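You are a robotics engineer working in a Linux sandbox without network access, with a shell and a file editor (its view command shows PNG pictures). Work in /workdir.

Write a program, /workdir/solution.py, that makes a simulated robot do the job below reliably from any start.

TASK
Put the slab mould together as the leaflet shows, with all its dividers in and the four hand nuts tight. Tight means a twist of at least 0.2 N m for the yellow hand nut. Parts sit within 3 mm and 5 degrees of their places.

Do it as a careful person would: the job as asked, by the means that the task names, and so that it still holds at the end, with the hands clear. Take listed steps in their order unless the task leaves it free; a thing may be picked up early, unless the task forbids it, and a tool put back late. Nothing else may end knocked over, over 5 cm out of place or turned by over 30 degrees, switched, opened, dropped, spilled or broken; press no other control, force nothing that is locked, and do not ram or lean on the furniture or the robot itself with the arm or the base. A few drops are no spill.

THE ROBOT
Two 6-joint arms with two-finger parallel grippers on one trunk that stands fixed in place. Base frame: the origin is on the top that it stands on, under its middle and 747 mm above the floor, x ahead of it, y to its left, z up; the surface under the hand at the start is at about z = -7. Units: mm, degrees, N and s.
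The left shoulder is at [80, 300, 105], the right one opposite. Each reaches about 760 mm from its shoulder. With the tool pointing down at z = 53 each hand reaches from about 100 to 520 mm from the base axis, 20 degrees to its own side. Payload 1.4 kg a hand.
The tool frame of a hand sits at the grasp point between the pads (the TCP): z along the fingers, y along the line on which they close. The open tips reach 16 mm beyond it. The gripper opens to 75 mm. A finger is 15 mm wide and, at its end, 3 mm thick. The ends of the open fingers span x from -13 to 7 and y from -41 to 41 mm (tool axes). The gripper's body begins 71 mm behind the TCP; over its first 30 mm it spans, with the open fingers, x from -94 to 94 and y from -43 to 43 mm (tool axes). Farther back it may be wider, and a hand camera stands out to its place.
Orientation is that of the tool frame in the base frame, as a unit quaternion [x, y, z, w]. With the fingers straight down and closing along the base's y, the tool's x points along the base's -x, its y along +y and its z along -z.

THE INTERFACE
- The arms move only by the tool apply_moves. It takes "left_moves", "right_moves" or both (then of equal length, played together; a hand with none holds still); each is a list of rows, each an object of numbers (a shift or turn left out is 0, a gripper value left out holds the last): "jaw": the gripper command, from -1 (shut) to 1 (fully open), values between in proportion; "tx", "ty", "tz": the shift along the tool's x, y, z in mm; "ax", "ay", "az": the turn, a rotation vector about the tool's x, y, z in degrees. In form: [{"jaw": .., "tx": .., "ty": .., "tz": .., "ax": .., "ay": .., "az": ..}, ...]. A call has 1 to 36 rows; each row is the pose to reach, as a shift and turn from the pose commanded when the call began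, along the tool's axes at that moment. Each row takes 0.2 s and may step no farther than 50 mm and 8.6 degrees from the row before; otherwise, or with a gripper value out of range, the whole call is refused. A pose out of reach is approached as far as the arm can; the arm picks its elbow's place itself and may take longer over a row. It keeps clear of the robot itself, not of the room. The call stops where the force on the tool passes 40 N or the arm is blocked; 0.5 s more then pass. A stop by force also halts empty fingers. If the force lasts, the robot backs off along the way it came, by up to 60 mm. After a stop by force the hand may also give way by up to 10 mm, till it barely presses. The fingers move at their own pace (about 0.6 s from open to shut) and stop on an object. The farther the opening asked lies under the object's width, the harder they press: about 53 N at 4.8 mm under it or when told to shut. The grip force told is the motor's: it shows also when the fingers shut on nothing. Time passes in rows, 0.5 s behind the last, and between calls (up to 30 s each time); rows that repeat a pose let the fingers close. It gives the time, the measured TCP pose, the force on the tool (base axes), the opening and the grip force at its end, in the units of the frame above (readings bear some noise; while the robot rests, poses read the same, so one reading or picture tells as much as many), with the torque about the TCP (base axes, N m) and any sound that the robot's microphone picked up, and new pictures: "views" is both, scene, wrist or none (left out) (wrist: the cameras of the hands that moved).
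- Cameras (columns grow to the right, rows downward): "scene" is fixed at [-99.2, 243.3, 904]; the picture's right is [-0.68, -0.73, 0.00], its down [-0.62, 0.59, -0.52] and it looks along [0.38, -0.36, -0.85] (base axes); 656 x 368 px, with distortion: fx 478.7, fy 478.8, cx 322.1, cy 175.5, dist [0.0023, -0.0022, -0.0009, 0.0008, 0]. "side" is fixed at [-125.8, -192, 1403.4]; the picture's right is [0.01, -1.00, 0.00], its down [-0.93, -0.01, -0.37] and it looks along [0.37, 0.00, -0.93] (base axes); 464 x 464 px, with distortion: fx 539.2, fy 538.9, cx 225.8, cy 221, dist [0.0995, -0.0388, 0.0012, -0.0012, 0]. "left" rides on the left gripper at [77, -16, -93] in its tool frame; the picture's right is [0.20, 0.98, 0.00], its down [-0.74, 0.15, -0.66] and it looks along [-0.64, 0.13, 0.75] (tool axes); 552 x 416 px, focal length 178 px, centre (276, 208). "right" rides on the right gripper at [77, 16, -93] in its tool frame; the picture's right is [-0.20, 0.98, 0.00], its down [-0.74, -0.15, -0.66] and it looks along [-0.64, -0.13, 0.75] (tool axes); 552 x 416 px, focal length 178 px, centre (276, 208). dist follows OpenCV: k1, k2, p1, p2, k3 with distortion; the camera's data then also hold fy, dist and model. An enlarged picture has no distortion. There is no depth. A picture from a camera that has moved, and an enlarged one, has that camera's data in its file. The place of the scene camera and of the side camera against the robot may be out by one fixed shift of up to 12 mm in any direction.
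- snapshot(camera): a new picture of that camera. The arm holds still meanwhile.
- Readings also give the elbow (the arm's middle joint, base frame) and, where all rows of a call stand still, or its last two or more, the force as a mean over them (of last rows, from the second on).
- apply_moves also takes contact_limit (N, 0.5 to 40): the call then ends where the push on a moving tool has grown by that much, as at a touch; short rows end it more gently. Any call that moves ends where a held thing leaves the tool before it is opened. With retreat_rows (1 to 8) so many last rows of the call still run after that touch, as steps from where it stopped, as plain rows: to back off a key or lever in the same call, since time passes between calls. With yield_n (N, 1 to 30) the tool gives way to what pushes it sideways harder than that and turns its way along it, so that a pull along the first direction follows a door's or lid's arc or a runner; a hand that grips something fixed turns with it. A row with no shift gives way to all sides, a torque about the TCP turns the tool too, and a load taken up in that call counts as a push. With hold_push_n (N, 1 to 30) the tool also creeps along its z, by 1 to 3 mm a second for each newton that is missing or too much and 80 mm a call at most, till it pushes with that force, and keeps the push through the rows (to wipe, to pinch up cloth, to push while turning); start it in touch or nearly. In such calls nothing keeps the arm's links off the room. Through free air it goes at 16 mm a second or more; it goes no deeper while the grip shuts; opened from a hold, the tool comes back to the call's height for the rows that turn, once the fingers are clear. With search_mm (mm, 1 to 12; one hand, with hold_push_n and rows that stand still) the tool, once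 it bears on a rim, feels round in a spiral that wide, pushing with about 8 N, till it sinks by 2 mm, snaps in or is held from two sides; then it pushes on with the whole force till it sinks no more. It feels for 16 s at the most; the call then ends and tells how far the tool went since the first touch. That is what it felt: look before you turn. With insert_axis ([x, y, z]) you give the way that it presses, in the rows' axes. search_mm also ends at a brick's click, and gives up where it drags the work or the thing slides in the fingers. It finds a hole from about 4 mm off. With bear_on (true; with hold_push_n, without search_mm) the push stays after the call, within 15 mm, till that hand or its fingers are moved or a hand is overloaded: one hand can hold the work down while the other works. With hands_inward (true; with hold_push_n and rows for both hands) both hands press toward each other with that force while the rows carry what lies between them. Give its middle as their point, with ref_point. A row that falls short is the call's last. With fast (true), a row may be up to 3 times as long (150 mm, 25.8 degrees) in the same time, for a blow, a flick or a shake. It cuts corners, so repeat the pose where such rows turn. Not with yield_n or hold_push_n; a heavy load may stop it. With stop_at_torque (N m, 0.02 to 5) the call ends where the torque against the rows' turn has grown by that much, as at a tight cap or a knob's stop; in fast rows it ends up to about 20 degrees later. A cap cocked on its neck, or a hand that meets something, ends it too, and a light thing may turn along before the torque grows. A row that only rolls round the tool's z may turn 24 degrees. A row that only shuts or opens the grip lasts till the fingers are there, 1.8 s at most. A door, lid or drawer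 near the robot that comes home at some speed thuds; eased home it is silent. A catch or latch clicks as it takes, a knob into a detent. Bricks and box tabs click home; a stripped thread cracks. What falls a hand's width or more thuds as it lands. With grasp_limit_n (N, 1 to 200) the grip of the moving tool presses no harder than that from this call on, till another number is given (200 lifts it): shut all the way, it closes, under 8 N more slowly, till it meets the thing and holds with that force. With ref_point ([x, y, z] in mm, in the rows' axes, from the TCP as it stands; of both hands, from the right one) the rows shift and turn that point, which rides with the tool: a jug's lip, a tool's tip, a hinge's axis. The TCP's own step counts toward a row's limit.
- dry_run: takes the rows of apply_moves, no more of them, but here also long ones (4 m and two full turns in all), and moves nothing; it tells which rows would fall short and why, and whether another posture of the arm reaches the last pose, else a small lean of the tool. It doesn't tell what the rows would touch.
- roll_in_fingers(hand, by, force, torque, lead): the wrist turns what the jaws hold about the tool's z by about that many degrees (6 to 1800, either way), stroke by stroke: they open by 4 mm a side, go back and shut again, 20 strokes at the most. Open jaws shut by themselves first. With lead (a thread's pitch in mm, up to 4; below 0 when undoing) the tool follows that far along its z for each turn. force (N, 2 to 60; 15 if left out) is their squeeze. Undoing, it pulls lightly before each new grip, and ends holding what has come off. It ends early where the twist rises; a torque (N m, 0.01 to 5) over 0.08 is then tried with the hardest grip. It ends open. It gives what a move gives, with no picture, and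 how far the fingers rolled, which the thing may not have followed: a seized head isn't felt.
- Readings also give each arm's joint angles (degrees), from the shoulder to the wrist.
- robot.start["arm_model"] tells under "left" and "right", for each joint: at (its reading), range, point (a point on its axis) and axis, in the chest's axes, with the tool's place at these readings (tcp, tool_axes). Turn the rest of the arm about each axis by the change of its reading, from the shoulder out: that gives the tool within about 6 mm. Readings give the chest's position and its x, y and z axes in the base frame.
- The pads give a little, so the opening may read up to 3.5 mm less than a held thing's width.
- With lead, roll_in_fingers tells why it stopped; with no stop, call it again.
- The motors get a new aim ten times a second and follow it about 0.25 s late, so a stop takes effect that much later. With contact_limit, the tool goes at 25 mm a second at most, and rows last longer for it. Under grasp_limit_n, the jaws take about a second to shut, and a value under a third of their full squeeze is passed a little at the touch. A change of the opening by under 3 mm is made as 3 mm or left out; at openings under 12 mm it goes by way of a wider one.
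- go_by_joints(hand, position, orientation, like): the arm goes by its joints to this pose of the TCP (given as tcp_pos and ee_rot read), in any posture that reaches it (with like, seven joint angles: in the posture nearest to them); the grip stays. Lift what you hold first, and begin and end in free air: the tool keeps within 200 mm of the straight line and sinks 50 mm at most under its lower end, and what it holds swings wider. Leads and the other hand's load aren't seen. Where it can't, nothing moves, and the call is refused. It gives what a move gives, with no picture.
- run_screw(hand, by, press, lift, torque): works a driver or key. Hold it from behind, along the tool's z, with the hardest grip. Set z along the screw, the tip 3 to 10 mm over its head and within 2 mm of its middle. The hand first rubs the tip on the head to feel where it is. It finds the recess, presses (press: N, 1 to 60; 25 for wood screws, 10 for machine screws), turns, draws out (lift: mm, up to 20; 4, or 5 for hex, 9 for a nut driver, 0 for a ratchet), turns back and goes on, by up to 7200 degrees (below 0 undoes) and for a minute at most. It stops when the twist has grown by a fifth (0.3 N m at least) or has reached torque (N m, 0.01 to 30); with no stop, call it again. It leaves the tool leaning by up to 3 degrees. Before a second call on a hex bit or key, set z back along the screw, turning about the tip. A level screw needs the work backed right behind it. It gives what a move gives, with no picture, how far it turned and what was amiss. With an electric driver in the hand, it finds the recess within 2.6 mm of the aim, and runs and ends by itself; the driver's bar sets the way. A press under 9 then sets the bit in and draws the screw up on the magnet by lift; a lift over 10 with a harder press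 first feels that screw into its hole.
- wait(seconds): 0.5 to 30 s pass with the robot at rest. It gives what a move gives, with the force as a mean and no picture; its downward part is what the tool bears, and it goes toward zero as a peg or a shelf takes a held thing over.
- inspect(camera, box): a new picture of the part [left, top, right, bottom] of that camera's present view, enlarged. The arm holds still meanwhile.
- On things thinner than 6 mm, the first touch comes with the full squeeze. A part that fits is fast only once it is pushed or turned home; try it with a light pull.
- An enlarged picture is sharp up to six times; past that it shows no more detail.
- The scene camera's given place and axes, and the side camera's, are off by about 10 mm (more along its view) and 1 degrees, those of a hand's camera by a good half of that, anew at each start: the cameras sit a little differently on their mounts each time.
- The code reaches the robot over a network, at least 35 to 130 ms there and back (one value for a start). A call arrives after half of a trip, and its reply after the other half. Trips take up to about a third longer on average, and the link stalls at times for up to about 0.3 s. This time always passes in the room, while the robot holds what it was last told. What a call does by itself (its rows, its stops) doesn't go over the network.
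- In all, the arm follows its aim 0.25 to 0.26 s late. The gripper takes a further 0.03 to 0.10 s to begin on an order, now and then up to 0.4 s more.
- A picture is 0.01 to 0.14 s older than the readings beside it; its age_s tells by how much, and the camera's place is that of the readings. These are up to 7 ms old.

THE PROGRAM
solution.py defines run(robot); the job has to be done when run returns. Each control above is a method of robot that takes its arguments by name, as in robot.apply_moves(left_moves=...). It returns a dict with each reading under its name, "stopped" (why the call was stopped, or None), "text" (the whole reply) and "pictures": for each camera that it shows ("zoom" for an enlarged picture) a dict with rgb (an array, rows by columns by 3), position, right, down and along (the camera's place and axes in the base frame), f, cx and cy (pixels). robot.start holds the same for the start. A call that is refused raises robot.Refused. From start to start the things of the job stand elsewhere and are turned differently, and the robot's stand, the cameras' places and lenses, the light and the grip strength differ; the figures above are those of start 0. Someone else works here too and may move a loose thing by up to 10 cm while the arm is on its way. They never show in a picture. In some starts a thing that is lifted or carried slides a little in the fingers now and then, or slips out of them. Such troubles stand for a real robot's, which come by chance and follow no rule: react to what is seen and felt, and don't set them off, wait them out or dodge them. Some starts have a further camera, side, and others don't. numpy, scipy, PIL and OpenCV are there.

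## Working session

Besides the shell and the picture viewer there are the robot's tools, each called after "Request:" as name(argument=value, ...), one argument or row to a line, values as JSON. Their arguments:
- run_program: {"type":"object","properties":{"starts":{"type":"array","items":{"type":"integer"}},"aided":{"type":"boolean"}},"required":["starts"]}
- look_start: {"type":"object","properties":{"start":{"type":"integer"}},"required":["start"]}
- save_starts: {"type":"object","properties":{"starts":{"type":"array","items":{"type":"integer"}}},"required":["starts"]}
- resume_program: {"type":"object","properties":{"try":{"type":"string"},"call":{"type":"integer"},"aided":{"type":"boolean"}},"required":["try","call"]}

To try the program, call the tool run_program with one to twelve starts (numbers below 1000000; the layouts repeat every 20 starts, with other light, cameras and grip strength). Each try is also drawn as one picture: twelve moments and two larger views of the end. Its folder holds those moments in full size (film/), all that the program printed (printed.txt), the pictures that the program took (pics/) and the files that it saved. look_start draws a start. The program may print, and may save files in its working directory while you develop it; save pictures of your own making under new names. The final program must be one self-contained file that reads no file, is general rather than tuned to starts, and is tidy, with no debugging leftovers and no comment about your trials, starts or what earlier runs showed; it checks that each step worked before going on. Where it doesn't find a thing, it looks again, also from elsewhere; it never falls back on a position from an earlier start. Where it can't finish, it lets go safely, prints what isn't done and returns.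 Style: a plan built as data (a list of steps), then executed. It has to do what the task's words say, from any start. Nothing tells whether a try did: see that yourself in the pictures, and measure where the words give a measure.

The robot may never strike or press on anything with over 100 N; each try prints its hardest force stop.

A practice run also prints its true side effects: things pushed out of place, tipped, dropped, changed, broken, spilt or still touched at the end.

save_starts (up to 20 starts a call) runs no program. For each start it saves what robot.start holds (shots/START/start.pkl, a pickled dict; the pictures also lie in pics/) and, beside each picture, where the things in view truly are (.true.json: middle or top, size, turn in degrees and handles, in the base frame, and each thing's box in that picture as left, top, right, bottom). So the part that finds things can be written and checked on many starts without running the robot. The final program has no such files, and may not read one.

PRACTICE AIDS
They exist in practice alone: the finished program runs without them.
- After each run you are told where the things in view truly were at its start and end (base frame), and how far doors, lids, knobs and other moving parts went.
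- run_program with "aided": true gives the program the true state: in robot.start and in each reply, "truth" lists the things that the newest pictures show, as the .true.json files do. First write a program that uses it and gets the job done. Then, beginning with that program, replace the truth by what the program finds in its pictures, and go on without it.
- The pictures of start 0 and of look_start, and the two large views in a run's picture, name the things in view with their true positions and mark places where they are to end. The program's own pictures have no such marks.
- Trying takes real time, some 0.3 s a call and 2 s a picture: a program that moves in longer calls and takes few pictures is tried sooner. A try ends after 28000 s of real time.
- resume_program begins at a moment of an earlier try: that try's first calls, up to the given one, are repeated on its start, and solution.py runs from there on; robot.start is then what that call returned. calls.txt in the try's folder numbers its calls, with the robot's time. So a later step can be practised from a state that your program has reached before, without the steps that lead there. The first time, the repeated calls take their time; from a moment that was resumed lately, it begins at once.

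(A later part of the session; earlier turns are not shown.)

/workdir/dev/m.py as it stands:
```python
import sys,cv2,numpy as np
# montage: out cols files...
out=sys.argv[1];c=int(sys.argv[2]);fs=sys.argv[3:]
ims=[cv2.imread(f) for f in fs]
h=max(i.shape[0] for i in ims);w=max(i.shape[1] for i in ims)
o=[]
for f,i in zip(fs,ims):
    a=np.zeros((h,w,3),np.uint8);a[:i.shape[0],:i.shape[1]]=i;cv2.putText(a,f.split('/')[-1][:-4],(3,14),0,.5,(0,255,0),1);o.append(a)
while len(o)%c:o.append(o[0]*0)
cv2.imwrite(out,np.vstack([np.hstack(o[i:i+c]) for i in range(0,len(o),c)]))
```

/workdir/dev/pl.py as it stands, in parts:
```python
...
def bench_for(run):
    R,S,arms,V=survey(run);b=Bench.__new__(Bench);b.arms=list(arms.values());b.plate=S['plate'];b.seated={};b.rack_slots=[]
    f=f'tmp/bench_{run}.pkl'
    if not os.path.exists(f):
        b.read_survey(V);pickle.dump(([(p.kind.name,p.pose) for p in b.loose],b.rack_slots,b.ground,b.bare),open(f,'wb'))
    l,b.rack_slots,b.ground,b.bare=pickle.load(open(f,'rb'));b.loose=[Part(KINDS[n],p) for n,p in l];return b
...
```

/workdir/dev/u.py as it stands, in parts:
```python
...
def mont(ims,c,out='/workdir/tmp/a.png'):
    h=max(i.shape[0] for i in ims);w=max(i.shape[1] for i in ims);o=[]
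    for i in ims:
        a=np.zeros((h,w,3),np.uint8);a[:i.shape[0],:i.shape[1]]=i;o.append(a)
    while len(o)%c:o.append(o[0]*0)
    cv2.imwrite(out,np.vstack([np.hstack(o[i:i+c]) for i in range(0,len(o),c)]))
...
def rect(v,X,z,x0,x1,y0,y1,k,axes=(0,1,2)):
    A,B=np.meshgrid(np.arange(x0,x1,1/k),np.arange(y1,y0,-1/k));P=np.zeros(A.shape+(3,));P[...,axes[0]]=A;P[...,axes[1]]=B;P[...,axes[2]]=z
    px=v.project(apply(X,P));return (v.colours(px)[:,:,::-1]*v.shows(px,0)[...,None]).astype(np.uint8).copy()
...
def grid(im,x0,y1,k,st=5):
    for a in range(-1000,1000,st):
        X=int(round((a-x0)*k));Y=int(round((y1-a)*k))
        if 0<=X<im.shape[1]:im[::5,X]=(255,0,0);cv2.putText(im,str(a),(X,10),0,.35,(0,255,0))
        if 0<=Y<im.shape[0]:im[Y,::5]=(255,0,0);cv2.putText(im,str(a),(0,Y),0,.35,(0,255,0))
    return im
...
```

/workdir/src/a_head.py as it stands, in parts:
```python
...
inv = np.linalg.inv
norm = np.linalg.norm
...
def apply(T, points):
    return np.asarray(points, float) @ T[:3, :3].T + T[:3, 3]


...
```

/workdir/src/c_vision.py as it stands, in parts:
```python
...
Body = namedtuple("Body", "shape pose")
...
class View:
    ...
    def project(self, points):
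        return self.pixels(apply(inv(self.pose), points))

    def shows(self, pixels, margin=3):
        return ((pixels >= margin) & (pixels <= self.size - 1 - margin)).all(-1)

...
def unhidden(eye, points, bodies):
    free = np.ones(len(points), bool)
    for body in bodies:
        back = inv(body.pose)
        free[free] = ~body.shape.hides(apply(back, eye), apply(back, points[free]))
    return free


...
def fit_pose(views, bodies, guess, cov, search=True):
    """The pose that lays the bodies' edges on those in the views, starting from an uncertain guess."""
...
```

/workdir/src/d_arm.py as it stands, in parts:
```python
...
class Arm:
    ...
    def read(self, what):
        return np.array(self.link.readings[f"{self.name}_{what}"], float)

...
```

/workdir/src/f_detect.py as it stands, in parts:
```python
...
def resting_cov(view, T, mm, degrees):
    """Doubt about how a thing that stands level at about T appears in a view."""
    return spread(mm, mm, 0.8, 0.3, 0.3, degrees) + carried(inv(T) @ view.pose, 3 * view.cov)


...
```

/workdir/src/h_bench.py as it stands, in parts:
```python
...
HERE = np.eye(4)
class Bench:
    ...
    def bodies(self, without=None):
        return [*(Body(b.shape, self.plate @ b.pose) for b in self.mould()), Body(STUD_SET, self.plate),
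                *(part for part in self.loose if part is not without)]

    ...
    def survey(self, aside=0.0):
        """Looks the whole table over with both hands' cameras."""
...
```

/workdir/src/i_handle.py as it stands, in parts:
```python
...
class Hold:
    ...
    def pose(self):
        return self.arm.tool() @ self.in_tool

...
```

View /workdir/runs/012_start14/film.png

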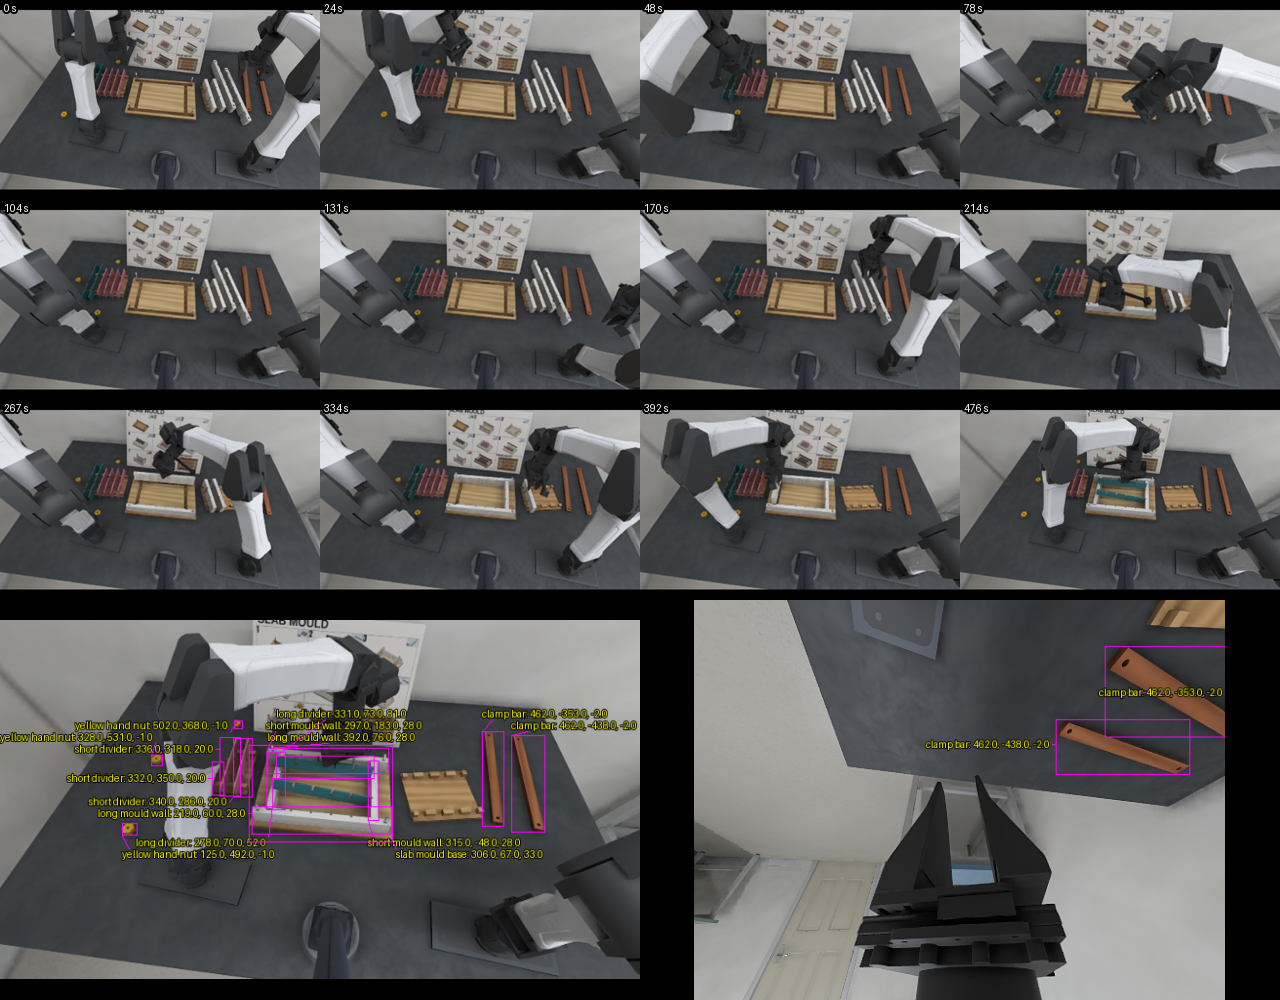

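```bash
cd /workdir && cat runs/012_start14/printed.txt | cut -c1-200 | tail -100; ls runs/012_start14/pics | tail -30
```

```text
202 end [-0.19 -0.87  0.47 -0.11  0.14 -0.02]
=== STATE 205 long wall
205 hop short wall right [ 0.    0.   41.92  0.   -7.    0.  ] 1 [305.61 -46.65   9.  ]
208 part sup 0.98 n 226 sd [0.23 0.35 0.23 0.42 0.24 0.06] [-0.4  -0.63 -2.41  0.18 -0.35 -0.34]
212 gripped 14.4 [-0.9  -0.26 -0.59 -0.01 -0.07  0.14] [-0.85  0.09 -0.59  0.08 -0.08  0.02]
215 held sup 0.99 n 133 sd [0.45 0.26 0.38 0.3  0.49 0.14] [ 0.37 -0.19 -0.02  0.13 -0.46  0.28]
218 held sup 0.96 n 128 sd [0.47 0.27 0.44 0.3  0.52 0.15] [ 0.36  0.03 -0.18  0.12 -0.3   0.08]
218 mould sup 0.94 n 639 sd [0.05 0.08 0.1  0.07 0.05 0.02] [ 0.29  0.33  0.56 -0.08 -0.22 -0.07]
218 over [-0.68 -0.03 56.99 -0.19 -0.1   0.18]
223 held sup 0.96 n 129 sd [0.46 0.26 0.4  0.3  0.51 0.15] [ 0.11  0.16  0.19  0.12 -0.13  0.04]
223 mould sup 0.94 n 613 sd [0.05 0.08 0.1  0.07 0.05 0.02] [ 0.56  0.15  0.44  0.   -0.23 -0.17]
223 lined up [-0.79  0.31 52.51  0.03 -0.11  0.16] [-0.16 -0.13 -0.43  0.2  -0.24 -0.23]
225 lined up [ 0.64  0.79 50.58  0.04  0.03  0.13] [-0.14 -0.26 -0.29  0.2  -0.16 -0.03]
226 at mouth [ 1.17 -1.19 -3.69 -0.04 -0.03 -0.05] [3.7 2.4 0.8]
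227 down [-0.09  0.69 35.87 -0.08  0.05  0.09] [5.1 3.1 1.2]
228 down [ 0.73 -0.33 26.32  0.03 -0.11  0.01] [-0.4 -1.1 -1.6]
229 down [-0.08  0.09 17.46  0.15 -0.27  0.08] [ 0.2  0.  -1.5]
230 down [ 0.71 -0.08  9.12  0.04 -0.11 -0.1 ] [-1.6 -0.7  0. ]
231 down [ 0.48 -0.6   1.45  0.09 -0.19 -0.01] [-1.6 -1.2 -1.6]
232 down [ 0.42 -0.08  1.01  0.19 -0.49  0.05] [-0.9 -1.  -0.2]
234 held sup 0.99 n 132 sd [0.45 0.26 0.36 0.29 0.5  0.14] [-0.18  0.16  0.14  0.1   0.11 -0.02]
234 mould sup 0.87 n 357 sd [0.05 0.08 0.08 0.07 0.05 0.03] [ 0.59  0.18  0.52  0.14 -0.05 -0.21]
234 end [ 0.33  0.01  0.7   0.47 -0.52  0.07]
=== STATE 237 short wall
237 hop short wall right [ 0.    0.   41.92  0.   -7.    0.  ] None [140. -20.   0.]
240 part sup 0.97 n 223 sd [0.24 0.35 0.24 0.41 0.25 0.07] [-0.1  -0.77 -2.66  0.13 -0.23 -0.25]
244 gripped 14.4 [ 0.02 -0.56 -0.51  0.04 -0.09  0.36] [ 0.18 -0.12 -0.61  0.14 -0.01  0.19]
247 held sup 1.00 n 132 sd [0.44 0.26 0.37 0.29 0.49 0.14] [ 0.27 -0.19  0.46  0.13 -0.48  0.16]
250 held sup 0.99 n 132 sd [0.42 0.25 0.34 0.29 0.47 0.13] [-0.1   0.13  0.15  0.05  0.11  0.02]
253 set down [ 0.56 -1.16 -2.2   0.12 -0.31 -0.13]
256 hop short wall left [  0.     0.    41.92  10.99  -0.   179.66] 0 [285.26 183.46   9.  ]
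260 part sup 0.76 n 225 sd [0.29 0.15 0.35 0.2  0.3  0.07] [ 1.4   2.12  0.03 -0.06 -0.26  0.05]
263 gripped 14.4 [ 0.27 -0.01 -0.    0.05  0.   -0.11] [ 0.25 -0.11  0.02  0.01 -0.09 -0.2 ]
266 held sup 0.87 n 121 sd [0.36 0.28 0.43 0.3  0.4  0.11] [-0.23  0.12 -1.8   0.02  0.91  0.07]
269 held sup 0.81 n 112 sd [0.38 0.28 0.46 0.3  0.43 0.12] [-0.54 -0.03 -0.8   0.02  0.58 -0.14]
269 mould sup 0.89 n 626 sd [0.05 0.09 0.13 0.09 0.06 0.03] [ 0.54 -0.32  0.33  0.04 -0.13  0.15]
269 over [ 1.11 -0.57 58.92 -0.27  0.16 -0.67]
274 held sup 0.80 n 111 sd [0.38 0.28 0.47 0.3  0.42 0.12] [ 0.1  -0.04 -0.19  0.   -0.09 -0.  ]
274 mould sup 0.89 n 575 sd [0.05 0.09 0.13 0.1  0.06 0.03] [-0.41  0.98  0.49  0.11 -0.04 -0.16]
274 lined up [-0.76 -0.07 51.7  -0.08 -0.09  0.33] [-0.21 -0.28 -0.08 -0.03 -0.12  0.04]
276 lined up [-1.34  1.88 50.74  0.13  0.34 -0.17] [-0.22 -0.24 -0.16  0.08 -0.1  -0.05]
277 at mouth [-0.2   0.62 -3.33  0.08  0.03  0.05] [ 0.2 -0.7 -1.2]
278 down [ 0.72  0.33 34.89  0.03 -0.05 -0.08] [-0.6  0.2 -1.4]
279 down [ 0.1  -0.92 26.44  0.   -0.27 -0.07] [-1.4  0.8 -1.5]
280 down [ 0.2  -0.41 16.92 -0.04 -0.    0.19] [ 1.3 -0.9 -0.5]
281 down [ 0.77 -0.09  8.23 -0.03 -0.    0.13] [-1.   0.1 -0.8]
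282 down [ 0.3  -0.13  0.61  0.12  0.12 -0.17] [-1.8  0.3  0. ]
283 down [-0.23  0.25  0.4   0.18  0.21 -0.07] [-0.7 -0.1  1.1]
285 held sup 0.86 n 119 sd [0.44 0.28 0.52 0.3  0.49 0.12] [ 0.25 -0.06  0.11  0.01 -0.29  0.06]
285 mould sup 0.79 n 316 sd [0.06 0.09 0.11 0.08 0.07 0.03] [-0.29  0.58  0.61  0.22  0.24  0.04]
285 end [ 0.05  0.36  0.96 -0.1   0.03 -0.2 ]
=== STATE 288 short wall
288 hop long divider left [ 0.    0.   37.92  0.   -7.    0.  ] 0 [268.54  66.03  17.  ]
291 part sup 0.85 n 229 sd [0.4  0.28 0.58 0.38 0.37 0.07] [ 0.88 -1.41 -1.03 -0.08  0.01 -0.23]
294 gripped 3.0 [-0.26 -0.14  0.    0.14  0.11  0.14] [ 0.2   0.11  0.04  0.25  0.17 -0.03]
297 held sup 0.68 n 112 sd [0.58 0.24 0.71 0.28 0.71 0.14] [ 0.01 -0.14 -0.98  0.01 -0.56 -0.14]
300 held sup 0.40 n 67 sd [0.69 0.27 1.03 0.29 0.8  0.17] [ 0.12  0.02 -0.16 -0.   -0.19 -0.03]
300 held sup 0.57 n 120 sd [0.64 0.18 0.78 0.16 0.87 0.17] [ 2.86  0.03 -1.7  -0.47 -3.92 -0.66]
300 mould sup 0.75 n 711 sd [0.07 0.05 0.09 0.1  0.06 0.03] [ 0.58 -0.49  0.72  0.14 -0.11  0.09]
300 over [ 1.52  0.86 49.33 -0.05 -3.95 -0.55]
305 held sup 0.57 n 123 sd [0.47 0.15 0.56 0.13 0.62 0.13] [ 0.07  0.07 -0.2  -0.04 -0.1   0.02]
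305 mould sup 0.71 n 683 sd [0.07 0.05 0.1  0.11 0.06 0.03] [ 0.33 -0.06  1.02  0.14 -0.1   0.08]
305 lined up [-0.26 -0.82 43.56 -0.13 -0.14  0.19] [-0.   -0.09 -0.18  0.07  0.05  0.02]
307 lined up [ 0.72 -0.47 42.26  0.14 -0.19 -0.17] [-0.07 -0.06 -0.25 -0.04 -0.04 -0.04]
308 at mouth [ 0.52  1.74 -3.14  0.26 -0.36  0.02] [ 0.1 -0.2  0.3]
309 down [ 0.14  1.28 27.91  0.04 -0.03 -0.06] [ 0.9 -0.6  0. ]
310 down [-0.84  0.21 25.49  0.87  0.29 -0.2 ] [-0.9 -0.2  2. ]
311 down [-0.81  0.34 24.46  0.77  0.1  -0.31] [-0.6 -1.   2. ]
312 down [-0.87  0.2  23.97  0.85  0.16 -0.2 ] [-0.4 -2.2  4.1]
314 held sup 0.59 n 132 sd [0.51 0.15 0.58 0.13 0.64 0.14] [-0.2  -0.02  0.39 -0.14  0.77 -0.02]
314 mould sup 0.72 n 612 sd [0.07 0.04 0.09 0.09 0.06 0.03] [0.16 0.53 0.45 0.32 0.   0.13]
314 end [-1.18  0.63 24.85  0.9   1.03 -0.26]
=== STATE 317 long divider
317 hop long divider left [ 0.    0.   37.92  0.   -7.    0.  ] 1 [322.33  70.78  17.  ]
320 part sup 0.85 n 187 sd [0.45 0.28 0.65 0.39 0.39 0.07] [ 0.26 -0.17 -1.12 -0.09  0.08  0.07]
323 gripped 3.0 [-0.52 -0.54  0.34 -0.04 -0.16  0.01] [-0.7  -0.96  0.42 -0.18 -0.01  0.18]
326 held sup 0.53 n 86 sd [0.64 0.26 0.77 0.29 0.76 0.16] [ 0.15 -0.28 -0.14  0.02 -0.24 -0.14]
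326 held sup 0.62 n 105 sd [0.7  0.34 0.63 0.52 0.93 0.18] [ 2.2  -1.08  2.93 -0.34 -4.41 -0.88]
329 held sup 0.52 n 98 sd [0.48 0.18 0.72 0.16 0.63 0.13] [ 0.24  0.06 -0.26  0.09 -0.26 -0.13]
329 held sup 0.52 n 100 sd [0.67 0.2  0.88 0.2  0.89 0.17] [ 0.53  0.05 -0.21  0.06 -0.63 -0.19]
Traceback (most recent call last):
  File "solution.py", line 1627, in run
    try: dev_main(REC)
         ~~~~~~~~^^^^^
  File "solution.py", line 1652, in dev_main
    fit_part(b,k);dump(b,k.name)
    ~~~~~~~~^^^^^
  File "solution.py", line 1594, in fit_part
    insert(hold, seat)
    ~~~~~~^^^^^^^^^^^^
  File "solution.py", line 1547, in insert
    hold.sight_mould()
    ~~~~~~~~~~~~~~~~^^
  File "solution.py", line 1471, in sight_mould
    views = screened(self.look(), [Body(self.part.shape, self.pose()), Body(STUD_SET, self.plate)])
                     ~~~~~~~~~^^
  File "solution.py", line 1467, in look
    raise Trouble(f"the {self.part.kind.name} can't be made out in the fingers")
<run_path>.Trouble: the long divider can't be made out in the fingers
real s 444 cpu 26 calls 329
328_zoom.json
328_zoom.png
333_left.json
333_left.png
334_zoom.json
334_zoom.png
336_left.json
336_left.png
337_zoom.json
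337_zoom.png
342_left.json
342_left.png
343_zoom.json
343_zoom.png
351_left.json
351_left.png
352_zoom.json
352_zoom.png
358_left.json
358_left.png
359_zoom.json
359_zoom.png
364_left.json
364_left.png
365_zoom.json
365_zoom.png
367_left.json
367_left.png
368_zoom.json
368_zoom.png
```

```bash
cd /workdir && python3 dev/m.py tmp/a.png 3 runs/012_start14/pics/{327_left,333_left,342_left,328_zoom,343_zoom,351_left}.png
```

```text
(no output)
```

View /workdir/tmp/a.png

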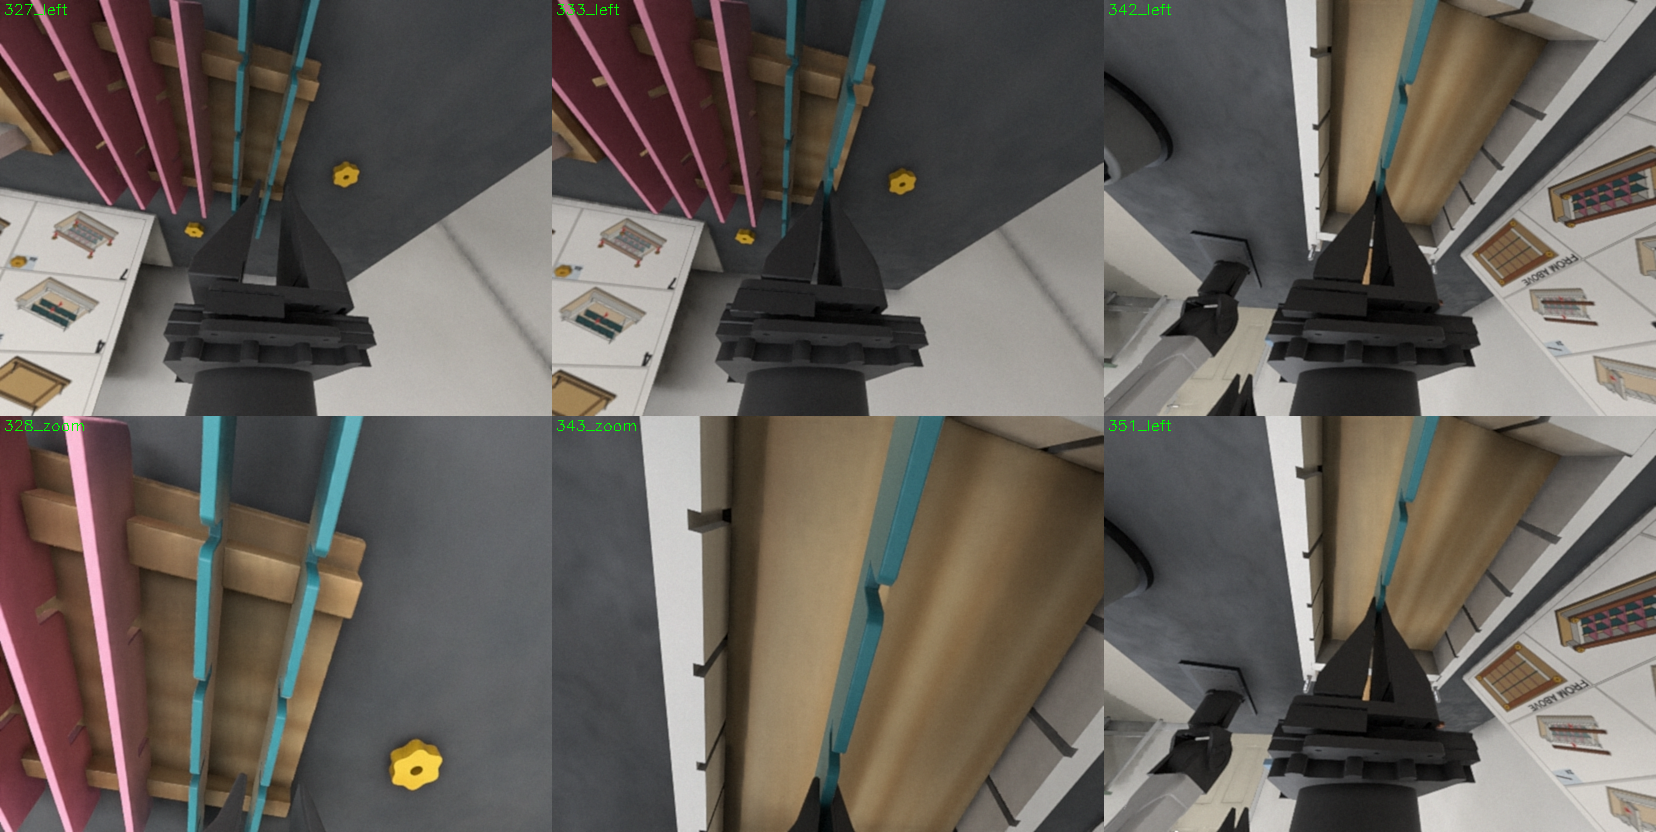

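```bash
cd /workdir && cat > dev/t.py <<'EOF'
exec(open('/workdir/dev/pl.py').read().split("if __name__")[0])
ims=[]
for run in ['011_start14','011_start2']:
    R,S,arms,V=survey(run);b=bench_for(run)
    for name in ['long divider','short divider']:
        best=[]
        for p in b.loose:
            if p.kind.name!=name:continue
            for v in V:
                e=apply(inv(p.pose),v.pose[:3,3]);pts=apply(p.pose,[(x,np.sign(e[1])*2.1,z) for x in np.linspace(p.shape.low[0],p.shape.high[0],9) for z in (0,40)])
                ok=v.shows(v.project(pts))&unhidden(v.pose[:3,3],pts,v.screens+b.bodies(p))
                best.append((ok.mean()**2*v.f*abs(e[1])/norm(e)**2,p,v,np.sign(e[1])))
        best.sort(key=lambda t:-t[0])
        for _,p,v,s in best[:1]:
            f=fit_pose([v],[Body(p.shape,HERE)],p.pose,resting_cov(v,p.pose,2,1))
            ims.append(grid(np.clip(rect(v,f.pose,2*s,-120,120,-6,46,6,(0,2,1))*1.5,0,255).astype(np.uint8),-120,46,6,20))
mont(ims,1)
EOF
python3 dev/t.py
```

```text
(no output)
```

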